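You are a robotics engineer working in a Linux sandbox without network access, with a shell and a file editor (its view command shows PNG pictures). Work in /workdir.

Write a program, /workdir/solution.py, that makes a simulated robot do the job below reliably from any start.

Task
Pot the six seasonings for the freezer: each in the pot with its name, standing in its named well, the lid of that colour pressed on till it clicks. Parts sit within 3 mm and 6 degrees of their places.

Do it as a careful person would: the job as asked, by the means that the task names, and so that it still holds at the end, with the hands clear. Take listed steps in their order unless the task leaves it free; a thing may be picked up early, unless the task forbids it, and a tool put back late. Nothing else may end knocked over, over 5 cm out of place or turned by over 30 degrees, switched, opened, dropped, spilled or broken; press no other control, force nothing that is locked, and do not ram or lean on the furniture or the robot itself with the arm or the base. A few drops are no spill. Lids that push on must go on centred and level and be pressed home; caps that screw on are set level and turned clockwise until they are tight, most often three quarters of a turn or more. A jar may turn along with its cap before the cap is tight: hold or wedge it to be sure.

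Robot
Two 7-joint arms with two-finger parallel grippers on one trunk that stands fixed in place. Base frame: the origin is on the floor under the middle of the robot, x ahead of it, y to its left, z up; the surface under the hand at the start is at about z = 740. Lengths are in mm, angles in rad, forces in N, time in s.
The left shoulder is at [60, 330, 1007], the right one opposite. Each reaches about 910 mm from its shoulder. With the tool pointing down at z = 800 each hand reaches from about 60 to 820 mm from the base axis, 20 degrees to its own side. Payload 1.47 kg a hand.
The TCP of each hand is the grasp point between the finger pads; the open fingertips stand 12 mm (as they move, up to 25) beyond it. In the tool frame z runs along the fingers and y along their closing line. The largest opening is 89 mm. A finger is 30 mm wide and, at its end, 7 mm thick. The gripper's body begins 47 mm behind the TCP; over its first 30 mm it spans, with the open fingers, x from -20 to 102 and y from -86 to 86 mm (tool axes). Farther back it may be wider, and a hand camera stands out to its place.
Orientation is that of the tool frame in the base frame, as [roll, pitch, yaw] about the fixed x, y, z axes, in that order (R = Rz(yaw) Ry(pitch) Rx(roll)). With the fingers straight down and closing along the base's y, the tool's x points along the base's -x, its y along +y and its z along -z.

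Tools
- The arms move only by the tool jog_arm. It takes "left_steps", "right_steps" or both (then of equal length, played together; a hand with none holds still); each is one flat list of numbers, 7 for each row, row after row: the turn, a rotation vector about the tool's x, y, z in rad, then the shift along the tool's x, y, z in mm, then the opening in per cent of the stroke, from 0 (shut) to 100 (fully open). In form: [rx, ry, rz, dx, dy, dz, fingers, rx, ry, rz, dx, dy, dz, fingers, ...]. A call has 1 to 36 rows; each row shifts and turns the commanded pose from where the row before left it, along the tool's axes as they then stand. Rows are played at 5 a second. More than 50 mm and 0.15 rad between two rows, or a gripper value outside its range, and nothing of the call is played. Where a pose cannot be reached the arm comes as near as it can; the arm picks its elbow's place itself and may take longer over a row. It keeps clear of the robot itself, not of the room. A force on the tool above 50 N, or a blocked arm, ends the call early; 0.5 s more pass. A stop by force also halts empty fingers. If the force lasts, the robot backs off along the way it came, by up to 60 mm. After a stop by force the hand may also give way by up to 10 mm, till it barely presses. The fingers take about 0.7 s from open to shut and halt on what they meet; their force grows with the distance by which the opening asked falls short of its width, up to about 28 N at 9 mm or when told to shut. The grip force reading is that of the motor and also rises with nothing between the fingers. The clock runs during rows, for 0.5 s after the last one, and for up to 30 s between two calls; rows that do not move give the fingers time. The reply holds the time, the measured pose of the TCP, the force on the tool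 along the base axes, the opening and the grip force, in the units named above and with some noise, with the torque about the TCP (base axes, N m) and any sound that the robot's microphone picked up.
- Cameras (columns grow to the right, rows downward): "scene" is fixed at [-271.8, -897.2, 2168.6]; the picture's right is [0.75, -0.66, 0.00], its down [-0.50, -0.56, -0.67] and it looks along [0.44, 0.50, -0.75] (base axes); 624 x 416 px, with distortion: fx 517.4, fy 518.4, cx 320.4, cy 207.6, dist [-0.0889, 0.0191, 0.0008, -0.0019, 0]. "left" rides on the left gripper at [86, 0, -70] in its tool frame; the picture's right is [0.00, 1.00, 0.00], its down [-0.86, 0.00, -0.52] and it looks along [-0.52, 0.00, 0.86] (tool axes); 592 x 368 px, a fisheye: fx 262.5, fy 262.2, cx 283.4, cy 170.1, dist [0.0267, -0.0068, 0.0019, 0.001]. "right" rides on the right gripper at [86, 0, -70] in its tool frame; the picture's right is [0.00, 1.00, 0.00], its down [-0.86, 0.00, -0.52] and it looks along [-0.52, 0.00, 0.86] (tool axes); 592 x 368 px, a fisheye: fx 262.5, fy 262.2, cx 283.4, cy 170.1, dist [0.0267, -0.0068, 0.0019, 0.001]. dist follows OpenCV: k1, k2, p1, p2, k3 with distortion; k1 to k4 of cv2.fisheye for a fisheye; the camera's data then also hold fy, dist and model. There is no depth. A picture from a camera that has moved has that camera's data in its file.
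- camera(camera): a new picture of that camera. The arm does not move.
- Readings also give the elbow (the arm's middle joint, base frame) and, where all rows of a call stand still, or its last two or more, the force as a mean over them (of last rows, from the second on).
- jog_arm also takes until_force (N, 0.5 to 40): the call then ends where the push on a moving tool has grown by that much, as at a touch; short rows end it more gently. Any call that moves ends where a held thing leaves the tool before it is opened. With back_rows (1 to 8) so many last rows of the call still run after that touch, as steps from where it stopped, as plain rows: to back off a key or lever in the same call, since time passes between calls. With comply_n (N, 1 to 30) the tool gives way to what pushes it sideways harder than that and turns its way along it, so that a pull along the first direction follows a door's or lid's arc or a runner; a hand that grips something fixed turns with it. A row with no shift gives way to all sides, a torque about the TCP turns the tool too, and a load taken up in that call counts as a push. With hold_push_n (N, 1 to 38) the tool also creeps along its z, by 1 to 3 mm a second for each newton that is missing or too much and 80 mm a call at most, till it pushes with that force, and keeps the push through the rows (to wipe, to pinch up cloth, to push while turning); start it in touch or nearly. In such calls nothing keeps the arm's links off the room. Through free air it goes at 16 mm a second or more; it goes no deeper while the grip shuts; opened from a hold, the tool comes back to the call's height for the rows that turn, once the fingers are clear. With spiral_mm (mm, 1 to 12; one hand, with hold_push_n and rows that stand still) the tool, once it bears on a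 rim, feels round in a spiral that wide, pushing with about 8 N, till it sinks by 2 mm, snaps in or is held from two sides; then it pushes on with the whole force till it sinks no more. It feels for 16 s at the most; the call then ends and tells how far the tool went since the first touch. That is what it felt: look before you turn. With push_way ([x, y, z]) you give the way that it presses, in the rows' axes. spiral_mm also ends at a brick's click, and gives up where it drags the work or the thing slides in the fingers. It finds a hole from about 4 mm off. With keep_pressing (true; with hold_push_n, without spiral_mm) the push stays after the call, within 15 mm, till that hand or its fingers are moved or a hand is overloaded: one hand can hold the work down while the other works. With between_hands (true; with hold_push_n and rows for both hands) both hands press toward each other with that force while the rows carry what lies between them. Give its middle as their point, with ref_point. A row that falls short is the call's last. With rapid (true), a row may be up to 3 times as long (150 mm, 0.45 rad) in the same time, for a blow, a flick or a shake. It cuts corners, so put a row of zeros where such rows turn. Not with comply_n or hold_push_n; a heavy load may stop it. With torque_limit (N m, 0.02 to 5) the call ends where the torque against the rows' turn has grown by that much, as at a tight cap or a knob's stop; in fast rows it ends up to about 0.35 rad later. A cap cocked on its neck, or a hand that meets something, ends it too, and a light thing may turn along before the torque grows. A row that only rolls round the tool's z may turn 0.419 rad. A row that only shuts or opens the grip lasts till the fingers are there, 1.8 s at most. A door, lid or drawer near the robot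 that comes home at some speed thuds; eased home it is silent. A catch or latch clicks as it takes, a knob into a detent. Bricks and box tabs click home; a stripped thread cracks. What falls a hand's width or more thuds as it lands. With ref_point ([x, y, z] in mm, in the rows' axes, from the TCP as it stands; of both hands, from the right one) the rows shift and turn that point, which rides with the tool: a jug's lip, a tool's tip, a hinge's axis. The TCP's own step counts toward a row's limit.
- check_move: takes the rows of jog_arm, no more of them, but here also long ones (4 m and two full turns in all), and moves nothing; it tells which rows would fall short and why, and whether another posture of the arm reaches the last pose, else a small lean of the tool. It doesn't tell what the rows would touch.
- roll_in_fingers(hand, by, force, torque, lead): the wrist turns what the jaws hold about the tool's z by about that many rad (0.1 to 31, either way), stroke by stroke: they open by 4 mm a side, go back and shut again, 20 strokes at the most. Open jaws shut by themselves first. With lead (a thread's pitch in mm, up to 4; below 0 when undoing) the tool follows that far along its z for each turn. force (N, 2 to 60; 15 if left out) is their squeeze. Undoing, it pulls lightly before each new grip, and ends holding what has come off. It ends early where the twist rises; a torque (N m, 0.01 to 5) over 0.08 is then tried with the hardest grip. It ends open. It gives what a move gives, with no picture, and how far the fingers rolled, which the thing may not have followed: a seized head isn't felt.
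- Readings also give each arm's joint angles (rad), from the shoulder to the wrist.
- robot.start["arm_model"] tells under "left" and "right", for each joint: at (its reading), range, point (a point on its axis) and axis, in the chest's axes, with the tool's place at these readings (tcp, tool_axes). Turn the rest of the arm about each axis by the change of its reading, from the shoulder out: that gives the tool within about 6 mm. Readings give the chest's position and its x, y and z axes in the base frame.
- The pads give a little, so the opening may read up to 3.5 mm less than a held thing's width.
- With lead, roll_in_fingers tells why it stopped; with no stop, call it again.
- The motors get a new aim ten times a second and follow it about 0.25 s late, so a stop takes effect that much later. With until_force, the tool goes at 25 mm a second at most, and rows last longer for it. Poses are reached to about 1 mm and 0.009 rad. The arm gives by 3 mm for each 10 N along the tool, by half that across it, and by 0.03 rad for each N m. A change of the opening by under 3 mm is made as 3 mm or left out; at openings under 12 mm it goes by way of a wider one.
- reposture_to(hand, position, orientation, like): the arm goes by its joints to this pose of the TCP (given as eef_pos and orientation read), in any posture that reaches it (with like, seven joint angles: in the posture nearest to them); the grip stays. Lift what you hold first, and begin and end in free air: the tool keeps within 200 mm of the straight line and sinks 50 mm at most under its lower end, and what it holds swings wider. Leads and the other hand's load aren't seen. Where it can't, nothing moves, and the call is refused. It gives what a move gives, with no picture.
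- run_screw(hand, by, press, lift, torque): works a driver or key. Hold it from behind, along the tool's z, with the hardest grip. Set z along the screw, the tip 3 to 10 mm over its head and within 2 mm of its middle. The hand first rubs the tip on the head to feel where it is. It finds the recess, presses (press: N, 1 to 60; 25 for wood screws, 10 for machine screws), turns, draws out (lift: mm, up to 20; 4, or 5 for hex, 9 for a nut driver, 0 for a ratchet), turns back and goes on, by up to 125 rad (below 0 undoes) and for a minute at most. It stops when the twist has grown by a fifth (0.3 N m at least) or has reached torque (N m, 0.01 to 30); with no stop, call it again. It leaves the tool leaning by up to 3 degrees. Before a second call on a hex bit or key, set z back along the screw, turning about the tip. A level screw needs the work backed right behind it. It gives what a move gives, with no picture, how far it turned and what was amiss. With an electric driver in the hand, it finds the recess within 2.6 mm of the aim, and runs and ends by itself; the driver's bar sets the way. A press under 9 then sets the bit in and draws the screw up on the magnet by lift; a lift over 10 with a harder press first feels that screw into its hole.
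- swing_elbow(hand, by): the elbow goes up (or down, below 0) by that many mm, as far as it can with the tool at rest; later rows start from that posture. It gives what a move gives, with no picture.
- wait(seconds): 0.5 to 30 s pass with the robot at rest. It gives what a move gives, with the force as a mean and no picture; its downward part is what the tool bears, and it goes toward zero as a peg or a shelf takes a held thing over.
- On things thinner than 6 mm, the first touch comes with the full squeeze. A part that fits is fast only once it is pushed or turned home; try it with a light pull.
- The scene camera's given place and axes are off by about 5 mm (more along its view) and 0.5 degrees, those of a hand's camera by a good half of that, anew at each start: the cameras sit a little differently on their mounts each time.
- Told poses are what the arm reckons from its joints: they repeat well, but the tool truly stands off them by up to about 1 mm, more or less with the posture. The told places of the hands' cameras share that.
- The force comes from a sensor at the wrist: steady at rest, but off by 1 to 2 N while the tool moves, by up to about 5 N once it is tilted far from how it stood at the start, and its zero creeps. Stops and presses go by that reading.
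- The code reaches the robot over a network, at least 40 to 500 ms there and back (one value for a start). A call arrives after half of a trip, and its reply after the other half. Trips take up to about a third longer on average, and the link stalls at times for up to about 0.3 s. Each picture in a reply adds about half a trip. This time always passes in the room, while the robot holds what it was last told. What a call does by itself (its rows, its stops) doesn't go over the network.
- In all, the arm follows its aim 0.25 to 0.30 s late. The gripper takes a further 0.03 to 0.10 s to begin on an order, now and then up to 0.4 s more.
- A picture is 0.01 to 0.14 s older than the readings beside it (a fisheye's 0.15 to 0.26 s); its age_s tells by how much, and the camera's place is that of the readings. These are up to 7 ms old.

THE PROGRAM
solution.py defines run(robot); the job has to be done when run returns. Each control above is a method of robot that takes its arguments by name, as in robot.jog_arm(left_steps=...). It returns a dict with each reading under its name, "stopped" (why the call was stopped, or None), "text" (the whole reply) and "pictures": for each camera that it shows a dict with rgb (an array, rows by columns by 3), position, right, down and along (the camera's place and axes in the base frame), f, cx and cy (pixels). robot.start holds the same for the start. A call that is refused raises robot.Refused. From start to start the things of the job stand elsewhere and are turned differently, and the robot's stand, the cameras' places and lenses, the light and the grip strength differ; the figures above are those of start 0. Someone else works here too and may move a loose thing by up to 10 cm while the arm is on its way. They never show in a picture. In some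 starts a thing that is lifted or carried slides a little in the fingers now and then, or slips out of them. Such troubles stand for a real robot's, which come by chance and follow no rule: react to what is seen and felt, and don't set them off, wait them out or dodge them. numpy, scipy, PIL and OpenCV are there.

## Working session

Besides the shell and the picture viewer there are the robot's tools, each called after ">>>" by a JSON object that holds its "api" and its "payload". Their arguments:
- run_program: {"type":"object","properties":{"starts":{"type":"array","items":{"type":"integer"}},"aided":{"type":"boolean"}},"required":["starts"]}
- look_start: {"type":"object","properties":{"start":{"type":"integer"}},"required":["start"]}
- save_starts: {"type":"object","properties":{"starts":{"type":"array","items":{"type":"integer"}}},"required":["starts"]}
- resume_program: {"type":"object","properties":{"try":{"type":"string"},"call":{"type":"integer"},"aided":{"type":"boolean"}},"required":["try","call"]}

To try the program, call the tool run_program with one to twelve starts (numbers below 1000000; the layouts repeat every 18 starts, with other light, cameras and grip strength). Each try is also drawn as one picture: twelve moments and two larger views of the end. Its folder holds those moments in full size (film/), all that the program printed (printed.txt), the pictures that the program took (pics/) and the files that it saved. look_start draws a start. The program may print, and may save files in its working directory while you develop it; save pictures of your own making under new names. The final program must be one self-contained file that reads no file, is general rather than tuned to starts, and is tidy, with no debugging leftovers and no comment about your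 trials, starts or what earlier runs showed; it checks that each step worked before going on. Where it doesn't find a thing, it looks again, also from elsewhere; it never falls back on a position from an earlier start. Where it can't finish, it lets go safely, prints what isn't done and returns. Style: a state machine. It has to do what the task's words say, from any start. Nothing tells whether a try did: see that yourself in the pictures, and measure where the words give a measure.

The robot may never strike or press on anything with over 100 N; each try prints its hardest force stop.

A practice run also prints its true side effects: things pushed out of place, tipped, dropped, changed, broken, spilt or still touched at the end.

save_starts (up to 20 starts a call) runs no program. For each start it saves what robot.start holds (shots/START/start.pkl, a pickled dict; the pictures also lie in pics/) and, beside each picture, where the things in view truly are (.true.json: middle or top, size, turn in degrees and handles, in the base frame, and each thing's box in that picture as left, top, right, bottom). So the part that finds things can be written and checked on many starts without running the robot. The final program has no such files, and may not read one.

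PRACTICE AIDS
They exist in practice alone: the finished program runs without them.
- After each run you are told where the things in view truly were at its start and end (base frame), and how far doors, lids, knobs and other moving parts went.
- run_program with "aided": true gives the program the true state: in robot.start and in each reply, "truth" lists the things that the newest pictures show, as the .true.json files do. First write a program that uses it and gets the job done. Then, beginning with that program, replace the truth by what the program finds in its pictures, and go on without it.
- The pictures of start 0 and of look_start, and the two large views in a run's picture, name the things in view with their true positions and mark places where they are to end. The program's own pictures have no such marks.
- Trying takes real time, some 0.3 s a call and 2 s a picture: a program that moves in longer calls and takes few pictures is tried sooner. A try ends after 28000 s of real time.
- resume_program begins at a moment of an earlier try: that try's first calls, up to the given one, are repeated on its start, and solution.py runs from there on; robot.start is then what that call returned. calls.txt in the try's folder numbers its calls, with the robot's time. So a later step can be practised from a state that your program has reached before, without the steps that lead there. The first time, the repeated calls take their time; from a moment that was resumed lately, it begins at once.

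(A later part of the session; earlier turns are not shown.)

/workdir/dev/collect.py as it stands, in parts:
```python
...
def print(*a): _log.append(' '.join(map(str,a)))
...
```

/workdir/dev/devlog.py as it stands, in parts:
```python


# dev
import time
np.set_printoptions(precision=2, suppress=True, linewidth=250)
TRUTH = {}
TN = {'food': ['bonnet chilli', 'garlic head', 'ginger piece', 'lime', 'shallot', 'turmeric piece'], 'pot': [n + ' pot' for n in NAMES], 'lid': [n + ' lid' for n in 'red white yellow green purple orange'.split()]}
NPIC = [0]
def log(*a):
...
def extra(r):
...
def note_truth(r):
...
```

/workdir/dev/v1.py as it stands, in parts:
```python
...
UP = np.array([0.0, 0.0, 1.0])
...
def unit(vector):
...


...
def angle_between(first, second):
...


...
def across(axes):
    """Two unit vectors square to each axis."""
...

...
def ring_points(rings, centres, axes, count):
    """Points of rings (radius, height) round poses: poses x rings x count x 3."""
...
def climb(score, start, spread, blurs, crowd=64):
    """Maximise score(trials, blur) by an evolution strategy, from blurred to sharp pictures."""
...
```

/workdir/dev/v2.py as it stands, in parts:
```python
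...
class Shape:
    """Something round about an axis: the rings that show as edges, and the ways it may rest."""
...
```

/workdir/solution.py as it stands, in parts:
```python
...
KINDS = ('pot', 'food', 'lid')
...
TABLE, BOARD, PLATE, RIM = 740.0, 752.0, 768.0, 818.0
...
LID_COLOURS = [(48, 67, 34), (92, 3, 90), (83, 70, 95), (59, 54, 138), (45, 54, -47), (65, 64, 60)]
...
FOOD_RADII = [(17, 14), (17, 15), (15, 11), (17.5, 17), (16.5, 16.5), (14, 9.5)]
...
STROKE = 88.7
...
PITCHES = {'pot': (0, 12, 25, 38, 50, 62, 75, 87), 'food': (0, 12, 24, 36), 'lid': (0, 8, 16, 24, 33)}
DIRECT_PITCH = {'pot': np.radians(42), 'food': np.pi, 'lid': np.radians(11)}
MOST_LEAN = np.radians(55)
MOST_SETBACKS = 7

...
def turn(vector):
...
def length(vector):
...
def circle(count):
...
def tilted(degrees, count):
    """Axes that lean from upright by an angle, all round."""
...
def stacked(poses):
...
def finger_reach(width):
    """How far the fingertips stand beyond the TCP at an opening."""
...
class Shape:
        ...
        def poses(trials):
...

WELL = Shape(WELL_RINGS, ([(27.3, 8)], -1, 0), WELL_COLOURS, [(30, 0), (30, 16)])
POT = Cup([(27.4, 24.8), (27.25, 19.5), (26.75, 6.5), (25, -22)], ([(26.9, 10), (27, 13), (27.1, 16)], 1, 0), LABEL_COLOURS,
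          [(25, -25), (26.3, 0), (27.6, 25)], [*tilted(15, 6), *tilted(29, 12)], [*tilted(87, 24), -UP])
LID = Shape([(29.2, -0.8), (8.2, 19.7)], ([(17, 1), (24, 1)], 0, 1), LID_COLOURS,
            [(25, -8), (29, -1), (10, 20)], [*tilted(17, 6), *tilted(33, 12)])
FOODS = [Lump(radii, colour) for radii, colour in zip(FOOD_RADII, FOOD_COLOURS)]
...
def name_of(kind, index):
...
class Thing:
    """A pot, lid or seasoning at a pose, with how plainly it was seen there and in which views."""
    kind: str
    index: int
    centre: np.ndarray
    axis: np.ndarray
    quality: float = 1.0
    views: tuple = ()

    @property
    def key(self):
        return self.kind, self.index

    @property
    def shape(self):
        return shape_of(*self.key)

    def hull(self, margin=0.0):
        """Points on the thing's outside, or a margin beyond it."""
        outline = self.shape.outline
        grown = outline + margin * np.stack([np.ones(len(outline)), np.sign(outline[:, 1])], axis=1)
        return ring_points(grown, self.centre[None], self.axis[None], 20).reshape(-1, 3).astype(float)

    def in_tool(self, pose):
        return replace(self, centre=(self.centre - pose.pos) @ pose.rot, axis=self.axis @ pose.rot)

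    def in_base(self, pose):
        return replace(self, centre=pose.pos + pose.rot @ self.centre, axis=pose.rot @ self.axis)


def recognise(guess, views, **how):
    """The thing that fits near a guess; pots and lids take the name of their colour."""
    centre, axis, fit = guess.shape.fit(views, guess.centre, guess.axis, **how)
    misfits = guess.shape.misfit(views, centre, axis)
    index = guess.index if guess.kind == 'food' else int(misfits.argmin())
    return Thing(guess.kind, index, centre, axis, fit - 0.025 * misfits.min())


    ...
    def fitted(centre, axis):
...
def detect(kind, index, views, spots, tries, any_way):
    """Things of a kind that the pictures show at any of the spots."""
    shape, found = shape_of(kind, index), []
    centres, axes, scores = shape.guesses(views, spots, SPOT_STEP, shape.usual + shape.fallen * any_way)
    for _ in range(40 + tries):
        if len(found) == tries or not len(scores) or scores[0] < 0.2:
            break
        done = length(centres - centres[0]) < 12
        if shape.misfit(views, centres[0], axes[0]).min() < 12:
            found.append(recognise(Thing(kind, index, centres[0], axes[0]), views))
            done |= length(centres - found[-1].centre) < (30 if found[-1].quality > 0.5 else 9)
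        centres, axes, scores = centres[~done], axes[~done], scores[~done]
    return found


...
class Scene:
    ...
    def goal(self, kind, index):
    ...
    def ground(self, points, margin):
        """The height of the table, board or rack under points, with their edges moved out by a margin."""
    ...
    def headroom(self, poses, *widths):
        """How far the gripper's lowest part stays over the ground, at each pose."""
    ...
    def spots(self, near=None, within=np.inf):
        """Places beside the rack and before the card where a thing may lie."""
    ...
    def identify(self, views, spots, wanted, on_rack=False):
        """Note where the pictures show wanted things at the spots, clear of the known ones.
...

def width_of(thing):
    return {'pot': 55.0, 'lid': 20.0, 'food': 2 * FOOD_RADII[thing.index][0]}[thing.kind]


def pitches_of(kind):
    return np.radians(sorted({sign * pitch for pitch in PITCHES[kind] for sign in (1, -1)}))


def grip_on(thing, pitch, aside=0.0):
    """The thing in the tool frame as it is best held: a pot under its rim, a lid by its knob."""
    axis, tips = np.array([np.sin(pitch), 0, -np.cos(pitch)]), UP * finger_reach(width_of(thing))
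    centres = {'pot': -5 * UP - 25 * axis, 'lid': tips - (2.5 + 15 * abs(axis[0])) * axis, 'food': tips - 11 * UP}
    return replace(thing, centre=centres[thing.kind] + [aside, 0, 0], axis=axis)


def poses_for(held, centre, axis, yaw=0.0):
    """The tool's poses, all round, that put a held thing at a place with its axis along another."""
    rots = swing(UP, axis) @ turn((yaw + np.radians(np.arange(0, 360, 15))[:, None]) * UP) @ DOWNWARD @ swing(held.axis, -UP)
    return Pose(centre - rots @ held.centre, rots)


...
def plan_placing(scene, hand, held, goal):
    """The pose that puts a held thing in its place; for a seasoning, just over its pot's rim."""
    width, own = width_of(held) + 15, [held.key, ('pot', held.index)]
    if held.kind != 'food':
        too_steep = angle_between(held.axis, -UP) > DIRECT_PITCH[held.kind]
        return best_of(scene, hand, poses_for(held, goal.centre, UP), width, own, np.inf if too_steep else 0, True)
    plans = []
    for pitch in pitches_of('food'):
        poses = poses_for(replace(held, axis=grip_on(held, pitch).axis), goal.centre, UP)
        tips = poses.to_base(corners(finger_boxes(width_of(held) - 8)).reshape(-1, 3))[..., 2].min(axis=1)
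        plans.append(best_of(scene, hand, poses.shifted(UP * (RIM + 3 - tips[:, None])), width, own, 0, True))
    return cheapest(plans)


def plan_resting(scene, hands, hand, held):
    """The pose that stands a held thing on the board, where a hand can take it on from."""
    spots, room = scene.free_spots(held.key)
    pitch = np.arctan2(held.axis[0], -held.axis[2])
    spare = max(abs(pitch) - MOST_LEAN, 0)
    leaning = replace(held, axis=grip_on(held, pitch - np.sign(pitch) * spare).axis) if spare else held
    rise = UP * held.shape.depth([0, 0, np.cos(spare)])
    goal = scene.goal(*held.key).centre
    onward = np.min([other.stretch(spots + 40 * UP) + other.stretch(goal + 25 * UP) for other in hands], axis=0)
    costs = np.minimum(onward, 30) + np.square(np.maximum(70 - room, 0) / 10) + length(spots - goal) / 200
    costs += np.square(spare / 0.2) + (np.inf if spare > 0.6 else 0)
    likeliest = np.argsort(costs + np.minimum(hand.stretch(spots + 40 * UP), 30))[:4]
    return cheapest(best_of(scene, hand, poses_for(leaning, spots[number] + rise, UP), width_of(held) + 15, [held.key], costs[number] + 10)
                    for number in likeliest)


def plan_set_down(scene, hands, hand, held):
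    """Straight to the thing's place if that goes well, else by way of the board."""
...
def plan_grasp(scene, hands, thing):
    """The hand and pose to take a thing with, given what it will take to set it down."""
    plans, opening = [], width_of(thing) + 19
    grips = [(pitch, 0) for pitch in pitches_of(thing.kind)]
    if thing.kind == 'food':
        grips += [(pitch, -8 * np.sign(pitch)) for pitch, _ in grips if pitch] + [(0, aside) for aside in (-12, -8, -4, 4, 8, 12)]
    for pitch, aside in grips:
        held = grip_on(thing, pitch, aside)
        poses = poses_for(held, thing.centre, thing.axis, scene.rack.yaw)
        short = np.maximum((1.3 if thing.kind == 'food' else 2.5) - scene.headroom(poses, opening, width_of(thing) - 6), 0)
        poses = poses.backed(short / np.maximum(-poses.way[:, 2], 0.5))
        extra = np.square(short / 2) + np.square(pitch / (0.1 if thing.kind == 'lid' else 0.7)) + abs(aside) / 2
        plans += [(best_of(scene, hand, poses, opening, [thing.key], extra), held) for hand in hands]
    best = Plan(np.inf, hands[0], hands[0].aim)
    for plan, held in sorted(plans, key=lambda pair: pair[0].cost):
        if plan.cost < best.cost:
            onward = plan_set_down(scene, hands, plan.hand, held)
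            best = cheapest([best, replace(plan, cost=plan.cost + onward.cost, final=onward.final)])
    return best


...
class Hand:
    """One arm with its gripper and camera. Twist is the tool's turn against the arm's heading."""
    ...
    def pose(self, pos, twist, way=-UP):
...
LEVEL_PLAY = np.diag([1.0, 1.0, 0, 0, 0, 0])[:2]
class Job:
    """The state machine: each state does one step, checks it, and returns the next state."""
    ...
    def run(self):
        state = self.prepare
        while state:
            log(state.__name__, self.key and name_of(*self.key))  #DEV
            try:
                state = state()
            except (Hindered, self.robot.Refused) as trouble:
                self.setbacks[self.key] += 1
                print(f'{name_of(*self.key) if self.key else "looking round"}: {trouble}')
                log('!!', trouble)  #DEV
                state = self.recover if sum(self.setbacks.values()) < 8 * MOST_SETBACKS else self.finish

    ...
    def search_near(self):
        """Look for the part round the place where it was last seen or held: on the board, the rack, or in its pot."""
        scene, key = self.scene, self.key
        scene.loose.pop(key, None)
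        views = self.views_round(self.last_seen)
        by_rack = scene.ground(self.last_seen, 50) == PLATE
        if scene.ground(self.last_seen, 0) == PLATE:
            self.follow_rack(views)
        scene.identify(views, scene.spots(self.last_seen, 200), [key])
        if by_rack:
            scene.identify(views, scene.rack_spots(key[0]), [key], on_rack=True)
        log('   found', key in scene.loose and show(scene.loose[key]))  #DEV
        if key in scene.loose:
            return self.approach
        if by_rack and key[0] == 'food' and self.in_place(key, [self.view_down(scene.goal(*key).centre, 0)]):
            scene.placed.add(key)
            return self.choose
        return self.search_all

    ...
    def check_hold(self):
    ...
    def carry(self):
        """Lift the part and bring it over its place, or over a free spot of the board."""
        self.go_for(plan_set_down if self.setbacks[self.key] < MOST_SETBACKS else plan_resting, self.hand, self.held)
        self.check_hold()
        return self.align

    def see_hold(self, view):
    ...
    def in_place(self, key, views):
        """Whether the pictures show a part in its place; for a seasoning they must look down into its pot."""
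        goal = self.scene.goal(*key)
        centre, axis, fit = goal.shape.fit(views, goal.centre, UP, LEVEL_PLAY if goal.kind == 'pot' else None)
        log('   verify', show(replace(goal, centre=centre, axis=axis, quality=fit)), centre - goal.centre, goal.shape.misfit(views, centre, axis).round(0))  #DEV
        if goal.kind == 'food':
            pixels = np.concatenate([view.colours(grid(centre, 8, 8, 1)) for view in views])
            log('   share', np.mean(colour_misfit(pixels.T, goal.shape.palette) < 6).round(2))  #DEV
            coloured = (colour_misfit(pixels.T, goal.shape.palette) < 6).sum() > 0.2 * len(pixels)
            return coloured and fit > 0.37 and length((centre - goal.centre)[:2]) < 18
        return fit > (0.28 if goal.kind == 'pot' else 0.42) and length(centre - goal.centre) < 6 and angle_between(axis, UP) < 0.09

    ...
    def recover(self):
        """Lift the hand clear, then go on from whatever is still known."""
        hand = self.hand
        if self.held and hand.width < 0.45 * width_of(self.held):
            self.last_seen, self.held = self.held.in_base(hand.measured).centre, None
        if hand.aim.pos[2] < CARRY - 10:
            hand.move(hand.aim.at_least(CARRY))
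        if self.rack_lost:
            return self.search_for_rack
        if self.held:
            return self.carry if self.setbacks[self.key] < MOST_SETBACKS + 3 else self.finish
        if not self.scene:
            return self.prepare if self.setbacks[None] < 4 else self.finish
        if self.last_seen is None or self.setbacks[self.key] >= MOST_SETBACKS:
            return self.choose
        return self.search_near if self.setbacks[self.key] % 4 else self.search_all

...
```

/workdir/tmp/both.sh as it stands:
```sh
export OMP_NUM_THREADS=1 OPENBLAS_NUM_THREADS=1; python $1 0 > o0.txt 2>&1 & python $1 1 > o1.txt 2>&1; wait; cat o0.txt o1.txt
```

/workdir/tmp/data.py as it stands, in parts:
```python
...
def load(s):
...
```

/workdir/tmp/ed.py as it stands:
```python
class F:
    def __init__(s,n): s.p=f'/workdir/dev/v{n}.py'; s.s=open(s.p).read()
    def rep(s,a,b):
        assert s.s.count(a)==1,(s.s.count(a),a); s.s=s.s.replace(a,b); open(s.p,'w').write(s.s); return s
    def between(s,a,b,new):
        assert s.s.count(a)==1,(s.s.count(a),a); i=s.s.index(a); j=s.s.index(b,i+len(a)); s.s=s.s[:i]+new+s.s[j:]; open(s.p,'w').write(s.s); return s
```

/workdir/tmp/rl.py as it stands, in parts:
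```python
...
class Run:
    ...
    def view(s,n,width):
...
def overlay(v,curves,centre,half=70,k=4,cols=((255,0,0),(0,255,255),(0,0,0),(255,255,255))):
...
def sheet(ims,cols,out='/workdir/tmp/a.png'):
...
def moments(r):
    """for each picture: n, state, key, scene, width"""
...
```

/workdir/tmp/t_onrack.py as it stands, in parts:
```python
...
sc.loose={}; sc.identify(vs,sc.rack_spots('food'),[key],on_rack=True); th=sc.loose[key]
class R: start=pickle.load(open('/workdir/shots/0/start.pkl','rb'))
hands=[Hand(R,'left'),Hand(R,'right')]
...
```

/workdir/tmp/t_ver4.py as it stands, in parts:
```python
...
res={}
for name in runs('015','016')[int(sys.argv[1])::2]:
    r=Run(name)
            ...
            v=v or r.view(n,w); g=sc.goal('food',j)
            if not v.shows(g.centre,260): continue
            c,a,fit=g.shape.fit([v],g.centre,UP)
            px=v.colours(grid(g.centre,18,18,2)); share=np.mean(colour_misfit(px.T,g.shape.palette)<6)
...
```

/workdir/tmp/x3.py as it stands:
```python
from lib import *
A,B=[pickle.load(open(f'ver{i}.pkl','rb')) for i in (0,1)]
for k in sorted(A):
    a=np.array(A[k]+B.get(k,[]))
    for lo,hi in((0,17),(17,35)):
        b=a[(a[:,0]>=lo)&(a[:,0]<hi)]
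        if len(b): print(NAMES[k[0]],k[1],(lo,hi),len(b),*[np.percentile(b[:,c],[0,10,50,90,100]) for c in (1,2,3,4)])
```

```bash
cd /workdir; python tmp/sum.py 018 | cut -c1-200; n=$(grep -n "left the tool" runs/018_start25/log.txt | head -1 | cut -d: -f1); sed -n "$((n-14)),$((n+50))p" runs/018_start25/log.txt | grep -v "jog right [0-9][0-9] {} .* w 88" | sed -E "s/'push_way': \[[^]]*\]//; s/ +/ /g" | cut -c1-200
```

```text
018_start20 t 735.8 spirals 3 repostures 0 All six seasonings are potted, in their wells, with their li
   81:  held [ 0.7 -0. 20.83] [-0. 0. -1.] -> [-0.51 -0.44 24.31] [-0. 0. -1.] ginger pot [405.2 33.8 865. ] tilt 0 q 0.52 <err [ 0.2 -0.2 1. ] tilt 2> SLID
   400: [grasp turmeric] t=412.4 the fingers met something
   583:  held [-0.13 -0. 27.43] [ 0. -0. -1.] -> [-4.83 -0.22 31.55] [ 0.04 -0. -1. ] garlic lid [420.4 -55. 858.7] tilt 2 q 0.49 <err [-254.8 97.1 96.7] tilt 6> SLID
   618:  held [-0.87 0. 29.42] [ 0.15 -0. -0.99] -> [ 2.31 -0.45 29.48] [ 0.05 0. -1. ] ginger lid [403.7 30.7 861.2] tilt 6 q 0.64 <err [1. 0.2 0.2] tilt 4> SLID
018_start23 t 570.7 spirals 0 repostures 0 All six seasonings are potted, in their wells, with their li
018_start24 t 688.9 spirals 1 repostures 2 All six seasonings are potted, in their wells, with their li
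   107: [grasp ginger pot] t=138.6 the fingers did not shut on it
   461: [verify turmeric] t=478.6 it is not in its place
018_start25 t 1003.8 spirals 0 repostures 5 Not in place: chilli lid
   171:  held [ 0.16 0. 20.64] [-0. -0. -1.] -> [-1.58 -0.31 24.28] [ 0. -0. -1.] shallot pot [475.1 -4.4 866.6] tilt 0 q 0.46 <err [1.1 0.6 0.6] tilt 1> SLID
   268: [approach lime pot] t=319.6 it is no longer where it was seen
   668: [carry chilli lid] t=730.4 stopped in row 11 (right hand): the held thing left the tool
   692: [grasp chilli lid] t=762.6 the fingers did not shut on it
   717: [grasp chilli lid] t=798.6 the fingers did not shut on it
   770: [search_all chilli lid] t=900.1 not found
   811: [search_all chilli lid] t=976.3 not found
018_start26 t 632.9 spirals 2 repostures 2 All six seasonings are potted, in their wells, with their li
   131: [approach turmeric pot] t=145.5 it is no longer where it was seen
   458:  held [ 0.28 -0. 26.9 ] [-0. 0. -1.] -> [-1.49 -0.04 27.09] [ 0.08 -0. -1. ] turmeric lid [485.7 -82.1 862.6] tilt 5 q 0.54 SLID
018_start27 t 625.6 spirals 2 repostures 0 All six seasonings are potted, in their wells, with their li
   234:  held [ 4.84 0. 20.57] [-0.21 -0. -0.98] -> [ 5.56 0.67 15.98] [-0.17 -0. -0.99] turmeric pot [353.5 1.6 872.8] tilt 2 q 0.50 <err [-1.5 -1.4 0.8] tilt 1> SLID
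   463:  held [ 0.49 0. 27.76] [-0. 0. -1.] -> [-2.25 0.32 30.83] [ 0.03 0. -1. ] turmeric lid [353. 5.5 859.7] tilt 2 q 0.64 SLID
018_start29 t 697.0 spirals 1 repostures 0 All six seasonings are potted, in their wells, with their li
018_start30 t 620.9 spirals 2 repostures 1 All six seasonings are potted, in their wells, with their li
   222: [approach lime pot] t=221.7 it is no longer where it was seen
   461:  held [ 0.09 0. 27.82] [-0. 0. -1.] -> [-2.42 0.31 31.26] [ 0.03 0. -1. ] ginger lid [572. -41.5 860. ] tilt 2 q 0.59 <err [-1.9 2.3 -1. ] tilt 1> SLID
018_start31 t 721.5 spirals 1 repostures 2 All six seasonings are potted, in their wells, with their li
   201:  held [ 0.22 -0. 20.83] [-0. -0. -1.] -> [-0.62 0.57 10.86] [ 0.01 -0. -1. ] turmeric pot [439.3 -66.7 878.9] tilt 1 q 0.52 <err [0.3 0.3 0.9] tilt 0> SLID
018_start32 t 686.6 spirals 0 repostures 1 All six seasonings are potted, in their wells, with their li
 verify turmeric lid [474.3 -91.4 820.1] tilt 1 q 0.70 [-0.71 0.18 0.09] [ 27. 252. 67. 224. 266. 2.]
choose turmeric lid
approach chilli lid
 plan right 0.7 True [ 456.2 -333.86 788.17] [-0. -0.01 -1. ] 3.87
 jog right 9 {} [ 456.31 -333.04 863.17] err [ 0.39 -0.66 0.33] F [0.4, 0.4, 0.0] w 38.4 t 718.2 []
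 PIC 78 cpu 91
 alone chilli lid [ 454.1 -332.6 756.9] tilt 7 q 0.58 <err [-1.3 1.9 -3.2] tilt 0> joint chilli lid [ 455.6 -333.6 761.7] tilt 1 q 0.79 <err [-0.4 1.4 1.7] tilt 0>
grasp chilli lid
 plan right 0.7 True [ 455.52 -333.25 789.15] [ 0. -0.01 -1. ] 3.87
 jog right 2 {} [ 455.26 -332.21 864.14] err [ 0.84 -0.39 -0.64] F [0.5, 0.4, 0.1] w 38.4 t 720.6 []
 jog right 10 {'until_force': 5} [ 455.52 -333.25 789.15] err [-0.42 0.05 0.35] F [0.4, 0.5, 0.1] w 38.4 t 725.1 []
 jog right 2 {} [ 455.1 -333.2 789.5] err [0.1 0. 0.3] F [0.2, 0.2, 0.5] w 19.0 t 726.8 []
carry chilli lid
 plan right 0.7 True [560.44 88.61 848.07] [ 0. 0. -1.] 3.84
 jog right 15 {} [560.44 88.61 890. ] err [ -37.04 -145.41 0.3 ] F [0.3, 0.3, -0.4] w 0.0 t 730.4 ['stopped in row 11 (right hand): the held thing left the tool; the commanded pose is now the measured
!! stopped in row 11 (right hand): the held thing left the tool
recover chilli lid
search_near chilli lid
 jog right 2 {} [523.4 -56.8 890.3] err [ 0. -0.2 0.2] F [0.5, 0.3, -0.1] w 88.7 t 732.2 []
 PIC 79 cpu 92
 PIC 80 cpu 92
 PIC 81 cpu 92
 rack [518.38 -1.61 2.59] 0.63
 found chilli lid [ 486. -233.5 768.3] tilt 36 q 0.38 <err [-11. -6.3 5.2] tilt 137>
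approach chilli lid
 plan right 3.8 True [ 471.88 -241.53 790.78] [ 0.51 0.29 -0.81] 4.62
 jog right 9 {} [ 433.6 -263.14 851.55] err [-0. 0.54 -0.25] F [1.6, -0.5, -0.4] w 39.1 t 751.1 []
 PIC 82 cpu 93
 alone chilli lid [ 489.8 -230.1 774.1] tilt 43 q 0.49 <err [-7.6 -3.3 10.5] tilt 137> joint chilli lid [ 489.8 -230.4 774.8] tilt 39 q 0.51 <err [-7.3 -3.5 11.5] tilt 137>
grasp chilli lid
 plan right 4.2 True [ 475.31 -239.7 796.11] [ 0.53 0.34 -0.78] 4.62
 jog right 2 {} [ 435.55 -265.07 854.42] err [ 0.25 -0.03 -0.12] F [2.0, -1.0, -0.5] w 39.1 t 753.5 []
 jog right 10 {'until_force': 5} [ 475.31 -239.7 796.11] err [-0.91 -0.6 1.49] F [1.8, -0.9, -0.4] w 39.1 t 758.1 ["stopped in row 10 (right hand): the force on the tool changed by as much as was aske
 jog right 2 {} [ 473.34 -240.98 799.15] err [-0.24 0.08 -0.45] F [1.8, -0.9, -0.8] w 39.1 t 759.3 []
 jog right 2 {} [ 473.34 -240.98 799.15] err [-0.14 0.08 -0.45] F [1.8, -0.9, -0.8] w 0.0 t 761.0 []
 jog right 2 {} [ 473.34 -240.98 799.15] err [-0.14 0.08 -0.45] F [1.9, -0.8, -0.8] w 38.8 t 762.6 []
!! the fingers did not shut on it
recover chilli lid
 jog right 4 {} [ 473.34 -240.98 890. ] err [-0.04 0.28 -0.2 ] F [1.8, -0.9, -0.6] w 38.8 t 764.3 []
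search_near chilli lid
 jog right 2 {} [ 473.34 -240.98 890. ] err [ 0.06 0.28 -0.1 ] F [1.8, -0.9, -0.7] w 88.4 t 766.0 []
 jog right 2 {} [ 473.34 -240.98 930. ] err [ 0.26 -0.42 0.4 ] F [1.9, -0.8, -0.8] w 88.4 t 767.2 []
 reposture right [ 473.34 -240.98 930. ] err [ 0.46 -0.02 0.2 ] [0.271, -0.375, -0.026, 2.742, 1.009, 0.23, 0.572] []
 PIC 83 cpu 94
 PIC 84 cpu 94
 PIC 85 cpu 94
 found chilli lid [ 489.9 -229.5 774.8] tilt 40 q 0.45 <err [-8.4 -3.5 11.4] tilt 137>
approach chilli lid
 plan right 4.5 True [ 474.78 -238.69 795.74] [ 0.55 0.33 -0.76] 4.88
 jog right 9 {} [ 433.49 -263.8 853.1 ] err [-0.19 0.3 0.9 ] F [1.6, -0.6, -0.5] w 38.8 t 787.9 []
 PIC 86 cpu 95
 alone chilli lid [ 490.8 -228.5 773.9] tilt 44 q 0.46 <err [-7.7 -2.7 10.2] tilt 137> joint chilli lid [ 490.1 -229.6 775.1] tilt 41 q 0.61 <err [-8.2 -3.6 11.7] tilt 137>
grasp chilli lid
 plan right 4.6 True [ 474.86 -238.96 795.88] [ 0.56 0.34 -0.76] 4.88
 jog right 2 {} [ 433.16 -264.59 852.71] err [0.04 0.39 0.49] F [1.8, -0.9, -0.7] w 38.8 t 790.5 []
 jog right 10 {'until_force': 5} [ 474.86 -238.96 795.88] err [-0.46 0.46 1.42] F [0.3, -1.4, 2.1] w 38.8 t 795.1 []
 jog right 2 {} [ 474.4 -238.5 797.3] err [ 0.2 -0.2 -0.6] F [1.7, -0.8, -0.5] w 0.0 t 796.9 []
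 jog right 2 {} [ 474.4 -238.5 797.3] err [ 0.2 -0.2 -0.6] F [1.6, -0.7, -0.6] w 38.8 t 798.6 []
!! the fingers did not shut on it
```

```bash
cd /workdir/tmp && cat > x1.py <<'E'
from rl import *
r=Run('018_start25')
c=np.array([497,-228,770.])
sheet([overlay(r.view(n,39),[],c,50,4) for n in (80,81,82,83,84,85,86,95)],4)
E
python x1.py
```

```text
(no output)
```

View /workdir/tmp/a.png

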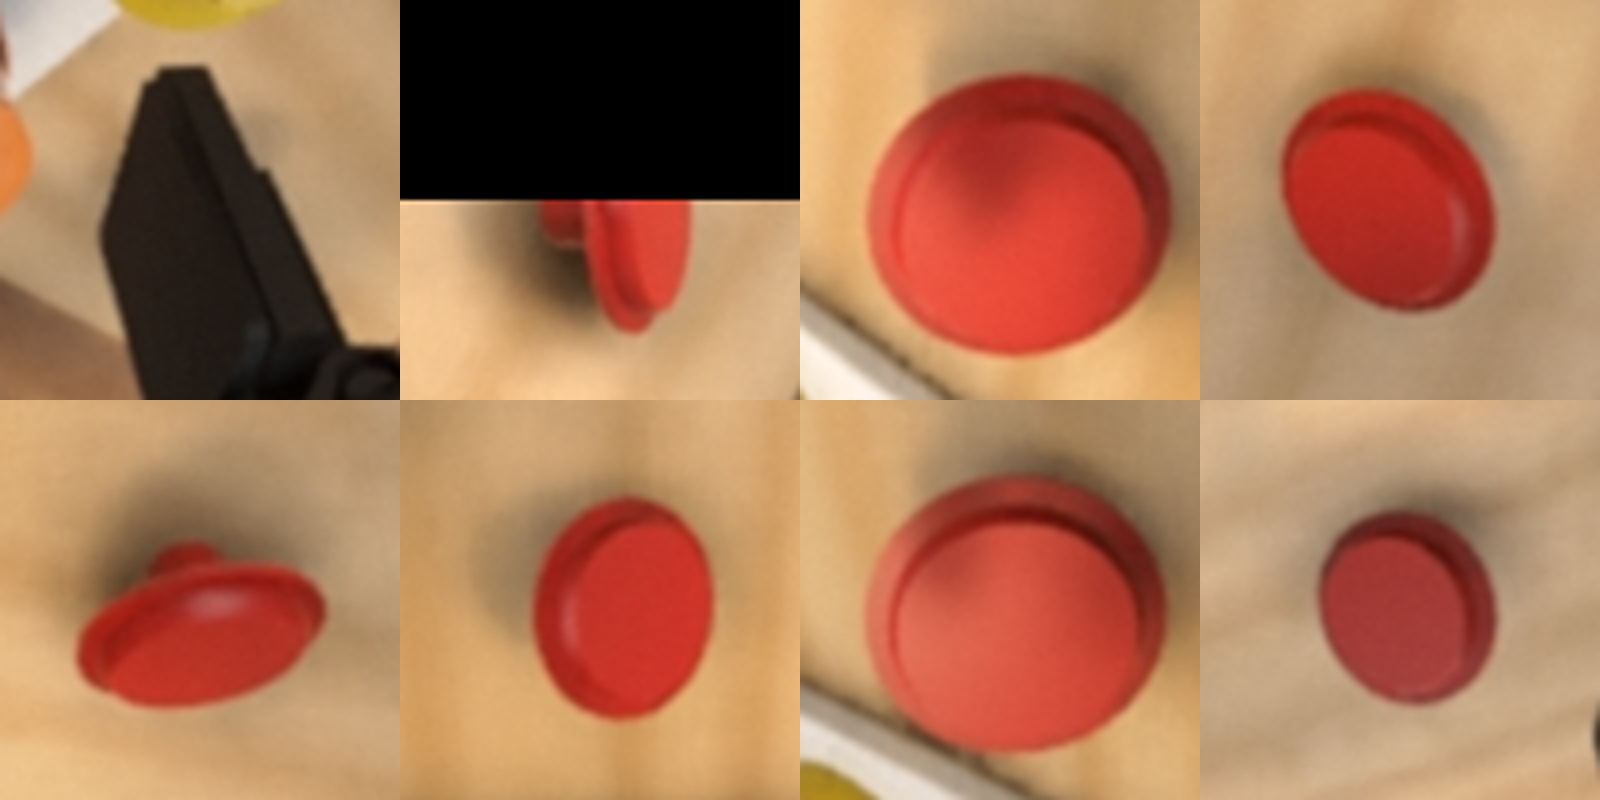

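```bash
cd /workdir/tmp && cat > x1.py <<'E'
from rl import *
r=Run('018_start25')
vs=[r.view(n,w) for n,w in ((83,88.4),(84,88.4),(85,88.4),(86,39))]
c0=np.array([490.1,-229.6,775.1]); a0=np.array([0.56,0.34,-0.76]); a0=unit(a0)
u,v=across(a0)
def score(T,blur):
    out=[]
    for t in T:
        S=Shape([(29.2,-0.8),(t[5],t[6])],None,None,[(1,1)])
        out.append(S.score((c0+t[:3])[None],unit(a0+t[3]*u+t[4]*v)[None],vs,blur,40)[0])
    return np.array(out)
b,f=climb(score,[0,0,0,0,0,23.5,-8],[2,2,2,.08,.08,1,1],[1.5]*8+[0]*20)
c=c0+b[:3]; a=unit(a0+b[3]*u+b[4]*v); print(b,f,c,c+6*a,np.degrees(angle_between(a,UP)))
sheet([overlay(w,[ring_points([(29.2,-.8),(b[5],b[6]),(9.5,19.7)],c[None],a[None],30)],c,50,4) for w in vs],4)
E
python x1.py; sed -n 448,478p ../runs/018_start24/log.txt | sed -E "s/ +/ /g" | cut -c1-170 | grep -v "jog"
```

```text
[ 0.85  0.76 -1.6  -0.   -0.03 22.38 -7.81] 0.9228259186412013 [ 490.95 -228.84  773.5 ] [ 494.38 -226.72  769.06] 137.8135136681119
release turmeric
verify turmeric
 PIC 59 cpu 85
 verify turmeric [427. -35.3 795.5] tilt 0 q 0.24 <err [-11. 5.7 15.5] tilt 153> [-1.99 1.65 9.53] [48.]
 share 0.36
 PIC 60 cpu 85
 verify turmeric [425.5 -36.5 796.5] tilt 0 q 0.25 <err [-12.5 4.5 16.5] tilt 153> [-3.52 0.44 10.53] [50.]
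 share 0.37
!! it is not in its place
recover turmeric
search_near turmeric
 PIC 61 cpu 85
 PIC 62 cpu 85
 PIC 63 cpu 85
 rack [475.7 51.23 0.49] 0.65
 found False
 PIC 64 cpu 86
 verify turmeric [437.1 -40. 786.5] tilt 0 q 0.54 <err [-0.9 1. 6.5] tilt 153> [ 7.65 -2.84 0.55] [4.]
 share 0.95
choose turmeric
approach lime lid
```

View /workdir/tmp/a.png

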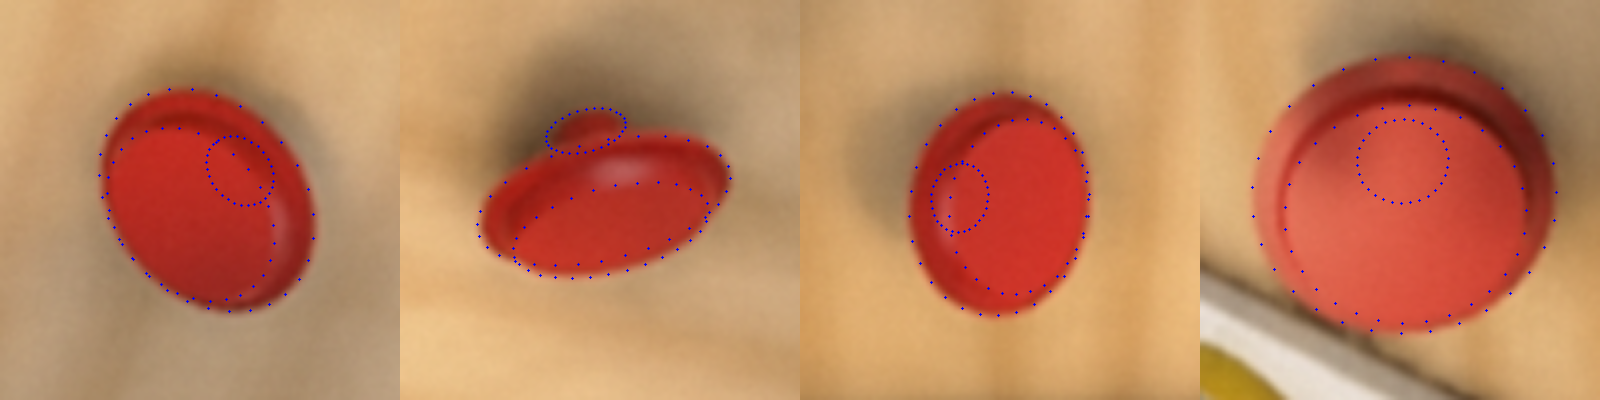

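```bash
cd /workdir/tmp && cp -r ../dev dev_bak2 && cat > e7.py <<'E'
from ed import F
f=F(1)
f.rep('''DIRECT_PITCH = {''','''UPTURNED_PITCHES = (75, 87, 99, 111, 123, 135, 147)
DIRECT_PITCH = {''')
f.rep("MOST_SETBACKS = 7","MOST_SETBACKS = 9")
f=F(2)
f.rep('''WELL = Shape(''','''class Cap(Shape):
    """A lid: its rim, and the top of its knob or the face of its plug, whichever is toward the camera."""

    def curves(self, centres, axes, view, count):
        rings = super().curves(centres, axes, view, count)
        from_below = ((view.pos - centres) * axes).sum(axis=1) < 0
        rings[from_below, 1] = rings[from_below, 2]
        return rings[:, :2]

    def painted(self, centre, axis, view):
        return super().painted(centre, axis * np.sign((view.pos - centre) @ axis), view)


WELL = Shape(''')
f.rep('''LID = Shape([(29.2, -0.8), (8.2, 19.7)], ([(17, 1), (24, 1)], 0, 1), LID_COLOURS,
            [(25, -8), (29, -1), (10, 20)], [*tilted(17, 6), *tilted(33, 12)])''','''LID = Cap([(29.2, -0.8), (8.2, 19.7), (22.4, -7.8)], ([(17, 1), (24, 1)], 0, 1), LID_COLOURS,
          [(23, -8), (29, -1), (10, 20)], [*tilted(17, 6), *tilted(33, 12)], [*tilted(55, 16), *tilted(137, 16), -UP])''')
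f.rep('''    views: tuple = ()

''','''    views: tuple = ()
    upturned: bool = False

''')
f.rep('''    return Thing(guess.kind, index, centre, axis, fit - 0.025 * misfits.min())
''','''    return Thing(guess.kind, index, centre, axis, fit - 0.025 * misfits.min(), upturned=axis[2] < (0.25 if guess.kind == 'lid' else -0.3))


def right_way_up(thing, views):
    """A pot or lid as it was recognised, or the other way up where that fits clearly better."""
    if thing.kind == 'food' or not 0.2 < thing.quality < 0.7:
        return thing
    other = recognise(replace(thing, axis=-thing.axis), views)
    return other if other.quality > thing.quality + 0.05 else thing
''')
f.rep("found.append(recognise(Thing(kind, index, centres[0], axes[0]), views))","found.append(right_way_up(recognise(Thing(kind, index, centres[0], axes[0]), views), views))")
f=F(3)
f.between('def width_of(thing):','def poses_for(','''def width_of(thing):
    widths = {'pot': 53.0, 'lid': 58.0} if thing.upturned else {'pot': 55.0, 'lid': 20.0, 'food': 2 * FOOD_RADII[thing.index][0]}
    return widths[thing.kind]


def pitches_of(thing):
    pitches = UPTURNED_PITCHES if thing.upturned else PITCHES[thing.kind]
    return np.radians(sorted({sign * pitch for pitch in pitches for sign in (1, -1)}))


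def grip_on(thing, pitch, aside=0.0):
    """The thing in the tool frame as it is best held: a pot under its rim, a lid by its knob, others by their middle."""
    axis, tips = np.array([np.sin(pitch), 0, -np.cos(pitch)]), UP * finger_reach(width_of(thing))
    if thing.upturned or thing.kind == 'food':
        return replace(thing, centre=tips + [aside, 0, -11], axis=axis)
    centre = -5 * UP - 25 * axis if thing.kind == 'pot' else tips - (2.5 + 15 * abs(axis[0])) * axis
    return replace(thing, centre=centre, axis=axis)


''')
f.rep("pitches_of('food')","pitches_of(held)")
f.rep('''    """The pose that stands a held thing on the board, where a hand can take it on from."""''','''    """The pose that sets a held thing on the board, as upright as may be, where a hand can take it on from."""''')
f.rep("    costs += np.square(spare / 0.2) + (np.inf if spare > 0.6 else 0)\n","    costs += np.interp(spare, [0, 0.3, 0.6, 2.2], [0, 2, 9, 41])\n")
f.rep("pitches_of(thing.kind)]","pitches_of(thing)]")
f.rep('''        extra = np.square(short / 2) + np.square(pitch / (0.1 if thing.kind == 'lid' else 0.7)) + abs(aside) / 2
''','''        extra = np.square(short / 2) + abs(aside) / 2 + np.square(pitch / (0.1 if thing.kind == 'lid' else 0.7)) * (not thing.upturned)
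''')
f=F(5)
f.rep('''        self.check_hold()
        return self.align
''','''        self.check_hold()
        return self.lower if self.held.upturned else self.align
''')
f.rep('''        self.setbacks[self.key] += 1
        self.scene.loose[self.key] = replace(thing, centre''','''        self.setbacks[self.key] += 1
        if angle_between(thing.axis, UP) > 0.15:
            return self.recover
        self.scene.loose[self.key] = replace(thing, centre''')
f.rep('''            self.last_seen, self.held = self.held.in_base(hand.measured).centre, None
''','''            missed_at, self.held = self.held.in_base(hand.measured).centre, None
            back = self.last_seen - missed_at
            self.last_seen = missed_at + back * 80 / max(length(back), 160)
''')
f.rep("by_rack = scene.ground(self.last_seen, 50) == PLATE","by_rack = scene.ground(self.last_seen, 110) == PLATE")
f.rep('''        centre, axis, fit = goal.shape.fit(views, goal.centre, UP, LEVEL_PLAY if goal.kind == 'pot' else None)
''','''        starts = goal.centre + (6 * circle(4) if goal.kind == 'food' else np.zeros((1, 3)))
        fits = [goal.shape.fit(views, start, UP, LEVEL_PLAY if goal.kind == 'pot' else None) for start in starts]
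        centre, axis, fit = max(fits, key=lambda fitted: fitted[2])
''')
E
python e7.py && cat > ../dev/devdrop.py <<'E'


# drop test
_rng = np.random.default_rng()
_dropped, _armed = set(), [None]
_carry, _play = Job.carry, Hand.play
def carry(self):
    if self.key not in _dropped and self.key[0] in DROP_KINDS and _rng.random() < DROP_CHANCE: _armed[0] = self.key
    _dropped.add(self.key)
    try: return _carry(self)
    finally: _armed[0] = None
def play(self, poses, **how):
    if not _armed[0] or len(poses) < 7 or self.opening > 0: return _play(self, poses, **how)
    key, _armed[0] = _armed[0], None
    k = int(_rng.integers(2, min(len(poses), 33) - 1)); part = poses[:k + 3]
    rows = np.reshape(self.rows(part)[self.name + '_steps'], (-1, 7)); rows[k:, 6] = min(100, 100 * (self.width + 22) / STROKE)
    self.reading = self.robot.jog_arm(**{self.name + '_steps': rows.ravel().tolist()}); self.aim = part[-1]
    log('   DROP', name_of(*key), 'row', k, 'of', len(poses), 'at', poses[k].pos, extra(self.reading))
    _play(self, [self.aim] * 2); self.reading['stopped'] = 'dropped on purpose'
    return True
Job.carry, Hand.play = carry, play
E
cat > ../build.sh <<'E'
#!/bin/bash
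# build.sh dev|final|drop CHANCE KINDS
cd /workdir
if [ "$1" = final ]; then cat dev/v[0-9].py | grep -v '#DEV' > solution.py; else cat dev/v[0-9].py dev/devlog.py > solution.py; fi
if [ "$1" = drop ]; then cat dev/devdrop.py >> solution.py; echo "DROP_CHANCE, DROP_KINDS = $2, '$3'" >> solution.py; fi
python -c "import ast;ast.parse(open('solution.py').read())" && wc -l solution.py
E
cat > t_flip.py <<'E'
from rl import *
r=Run('018_start25')
M={n:(st,key,copy.deepcopy(sc),w) for n,st,key,sc,w in moments(r)}
class R: start=pickle.load(open('/workdir/shots/0/start.pkl','rb'))
hands=[Hand(R,'left'),Hand(R,'right')]
for h in hands: h.aim=h.rest
def report(sc,th):
    t0=time.time(); p=plan_grasp(sc,hands,th); held=th.in_tool(p.pose); q=plan_set_down(sc,hands,p.hand,held); o=held.in_base(q.pose)
    d=lambda a,b:round(np.degrees(angle_between(a,b)))
    print(f'{time.time()-t0:.1f}s',p.hand.name,round(p.cost,1),'lean',d(p.pose.way,-UP),'pitch',round(np.degrees(np.arctan2(held.axis[0],-held.axis[2]))),held.centre,'room',sc.headroom(stacked([p.pose]),77).round(1),'->',round(q.cost,1),o.centre,'lean',d(q.pose.way,-UP),'tilt',d(o.axis,UP),sc.headroom(stacked([q.pose]),70).round(1))
for ns in ((79,80,81),(83,84,85),range(87,103)):
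    st,key,sc,w=M[ns[0]]; vs=[r.view(n,88.7) for n in ns]; t0=time.time()
    sc.identify(vs,sc.spots(np.array([510,-130,760.]),200),[key]); th=sc.loose.get(key); print(th and replace(th,views=()),time.time()-t0)
for yaw in range(0,360,60): report(sc,replace(th,axis=turn(UP*np.radians(yaw))@th.axis))
report(sc,replace(th,axis=-UP))
report(sc,Thing('pot',0,np.array([490,-230,777.]),-UP,upturned=True))
for yaw in range(0,360,60): report(sc,Thing('pot',0,np.array([490,-230,779.]),tilted(87,6)[yaw//60]))
E
python t_flip.py; sed -i "s/c,a,fit=g.shape.fit(\[v\],g.centre,UP)/c,a,fit=max((g.shape.fit([v],g.centre+d,UP) for d in 6*circle(4)),key=lambda f:f[2])/; s/runs('015','016')/runs('016','017_start18','017_start19','017_start21','017_start22','017_start28','018')/; s/if not v.shows(g.centre,260): continue/if not v.shows(g.centre,260) or angle_between(v.pos-g.centre,UP)>0.4: continue/" t_ver4.py; bash both.sh t_ver4.py; python x3.py
```

```text
Thing(kind='lid', index=0, centre=array([ 490.65, -230.4 ,  772.97]), axis=array([ 0.56,  0.32, -0.77]), quality=np.float64(0.6809353776309233), views=(), upturned=np.True_) 0.4980509281158447
Thing(kind='lid', index=0, centre=array([ 490.93, -228.91,  773.57]), axis=array([ 0.56,  0.35, -0.75]), quality=np.float64(0.905057143840597), views=(), upturned=np.True_) 0.22638916969299316
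Thing(kind='lid', index=0, centre=array([ 495.43, -228.2 ,  772.32]), axis=array([ 0.58,  0.3 , -0.76]), quality=np.float64(0.7760043624826246), views=(), upturned=np.True_) 1.1767561435699463
1.1s right 45.2 lean 14 pitch 135 [ 0.    0.   12.92] room [5.5] -> 42.4 [439.74 208.99 780.73] lean 55 tilt 80 [13.4]
1.1s right 47.0 lean 10 pitch 147 [-0.   -0.   10.13] room [7.4] -> 46.6 [439.74 208.99 780.95] lean 55 tilt 92 [12.]
1.8s right 42.8 lean 8 pitch 135 [ 0.   -0.   10.12] room [8.1] -> 42.4 [439.74 208.99 780.73] lean 55 tilt 80 [11.8]
1.6s left 36.4 lean 40 pitch 99 [ 0.   -0.   13.93] room [6.] -> 28.8 [530.96 182.95 773.73] lean 55 tilt 44 [6.9]
1.4s right 36.1 lean 40 pitch 99 [ 0.    0.   13.93] room [6.] -> 29.8 [439.74 208.99 773.73] lean 55 tilt 44 [6.9]
1.1s right 37.1 lean 28 pitch 111 [ 0.   -0.   12.08] room [7.1] -> 34.0 [439.74 208.99 776.6 ] lean 55 tilt 56 [8.8]
1.6s right 34.5 lean 3 pitch -178 [ 0.    0.   10.13] room [12.] -> 96.0 [471.02 180.33 775.63] lean 55 tilt 123 [-16.8]
2.0s right 35.0 lean 20 pitch 169 [ 0.    0.   11.07] room [4.5] -> 54.1 [439.74 208.99 787.31] lean 55 tilt 113 [18.9]
0.6s right 33.3 lean 12 pitch 75 [-24.15   0.     7.2 ] room [8.1] -> 20.6 [439.74 208.99 784.04] lean 55 tilt 20 [33.2]
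0.7s right 33.4 lean 12 pitch -75 [24.15 -0.    7.2 ] room [8.1] -> 19.8 [441.05 179.02 784.04] lean 55 tilt 20 [9.7]
0.6s right 32.5 lean 12 pitch -75 [24.15  0.    7.2 ] room [8.1] -> 19.8 [441.05 179.02 784.04] lean 55 tilt 20 [9.7]
1.0s left 19.3 lean 49 pitch -38 [15.39  0.   22.25] room [6.1] -> 3.7 [561.36  88.42 793.  ] lean 38 tilt 0 [28.4]
0.8s right 28.6 lean 49 pitch -38 [15.39 -0.   22.25] room [6.1] -> 13.6 [441.05 179.02 777.  ] lean 38 tilt 0 [26.6]
0.7s right 25.6 lean 49 pitch -38 [15.39  0.   22.25] room [6.1] -> 13.6 [441.05 179.02 777.  ] lean 38 tilt 0 [26.6]
chilli False (0, 17) 2 [0.33 0.33 0.34 0.35 0.36] [40. 40. 40. 40. 40.] [0. 0. 0. 0. 0.] [0. 0. 0. 0. 0.]
chilli False (17, 35) 2 [0.44 0.44 0.46 0.47 0.47] [40. 40. 40. 40. 40.] [0. 0. 0. 0. 0.] [0. 0. 0. 0. 0.]
chilli True (0, 17) 29 [0.68 0.7  0.7  0.7  0.7 ] [ 0.2   0.27  0.55  3.34 40.  ] [0.33 0.43 0.52 0.54 0.55] [0.31 0.72 0.83 0.92 1.  ]
chilli True (17, 35) 3 [0.7 0.7 0.7 0.7 0.7] [0.8  0.82 0.92 2.49 2.88] [0.48 0.49 0.55 0.56 0.56] [0.57 0.61 0.79 0.89 0.92]
garlic False (0, 17) 1 [0.29 0.29 0.29 0.29 0.29] [6.69 6.69 6.69 6.69 6.69] [1. 1. 1. 1. 1.] [1. 1. 1. 1. 1.]
garlic False (17, 35) 4 [0.27 0.28 0.32 0.34 0.35] [ 1.77  4.44 13.78 17.08 17.18] [0.45 0.62 1.   1.   1.  ] [0.15 0.4  1.   1.   1.  ]
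garlic True (0, 17) 31 [0.48 0.51 0.57 0.66 0.7 ] [ 1.21  2.04  4.96 11.52 17.65] [0.55 0.93 0.99 1.   1.  ] [0.51 0.91 0.98 1.   1.  ]
garlic True (17, 35) 5 [0.44 0.45 0.55 0.63 0.67] [ 1.52  2.    2.79  9.76 12.26] [0.74 0.83 0.99 1.   1.  ] [0.98 0.98 0.99 1.   1.  ]
ginger False (0, 17) 2 [0.3 0.3 0.3 0.3 0.3] [27.69 27.77 28.12 28.47 28.55] [0. 0. 0. 0. 0.] [0. 0. 0. 0. 0.]
ginger False (17, 35) 5 [0.32 0.34 0.36 0.41 0.44] [11.36 15.13 20.89 25.72 26.8 ] [0.   0.   0.   0.05 0.07] [0. 0. 0. 0. 0.]
ginger True (0, 17) 34 [0.43 0.49 0.55 0.6  0.64] [0.21 0.36 1.16 3.42 9.57] [0.27 0.33 0.41 0.45 0.48] [0.8  0.9  0.99 1.   1.  ]
ginger True (17, 35) 4 [0.51 0.51 0.55 0.61 0.61] [0.66 0.93 4.34 7.47 7.62] [0.37 0.37 0.42 0.46 0.47] [0.98 0.98 1.   1.   1.  ]
lime False (0, 17) 1 [0.33 0.33 0.33 0.33 0.33] [40. 40. 40. 40. 40.] [0. 0. 0. 0. 0.] [0. 0. 0. 0. 0.]
lime False (17, 35) 4 [0.42 0.43 0.44 0.45 0.46] [34.94 35.39 37.58 39.61 40.  ] [0. 0. 0. 0. 0.] [0. 0. 0. 0. 0.]
lime True (0, 17) 27 [0.7 0.7 0.7 0.7 0.7] [0.53 0.75 1.1  3.17 4.7 ] [0.52 0.58 0.62 0.65 0.69] [0.71 0.85 0.98 1.   1.  ]
lime True (17, 35) 6 [0.7 0.7 0.7 0.7 0.7] [1.11 1.18 1.28 2.53 3.15] [0.54 0.56 0.61 0.66 0.68] [0.93 0.95 1.   1.   1.  ]
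shallot False (0, 17) 1 [0.29 0.29 0.29 0.29 0.29] [33.15 33.15 33.15 33.15 33.15] [0. 0. 0. 0. 0.] [0. 0. 0. 0. 0.]
shallot False (17, 35) 9 [0.37 0.39 0.41 0.44 0.51] [21.5  22.57 26.72 34.05 36.63] [0. 0. 0. 0. 0.] [0. 0. 0. 0. 0.]
shallot True (0, 17) 33 [0.7 0.7 0.7 0.7 0.7] [0.31 0.51 1.02 2.55 4.03] [0.34 0.4  0.5  0.54 0.55] [0.56 0.64 0.87 0.94 0.97]
shallot True (17, 35) 7 [0.7 0.7 0.7 0.7 0.7] [0.4  0.42 0.56 1.89 3.46] [0.45 0.48 0.51 0.54 0.54] [0.8  0.86 0.93 0.98 1.  ]
turmeric False (0, 17) 10 [0.24 0.24 0.27 0.32 0.56] [ 3.64 36.36 40.   40.   40.  ] [0.   0.   0.   0.03 0.32] [0.   0.   0.   0.09 0.95]
turmeric False (17, 35) 8 [0.31 0.32 0.33 0.38 0.41] [39.29 39.79 40.   40.   40.  ] [0.   0.   0.   0.01 0.01] [0. 0. 0. 0. 0.]
turmeric True (0, 17) 25 [0.5  0.51 0.54 0.57 0.58] [0.36 0.56 1.79 3.03 4.42] [0.29 0.32 0.34 0.36 0.37] [0.78 0.91 0.97 0.99 1.  ]
turmeric True (17, 35) 1 [0.59 0.59 0.59 0.59 0.59] [2.16 2.16 2.16 2.16 2.16] [0.34 0.34 0.34 0.34 0.34] [0.97 0.97 0.97 0.97 0.97]
```

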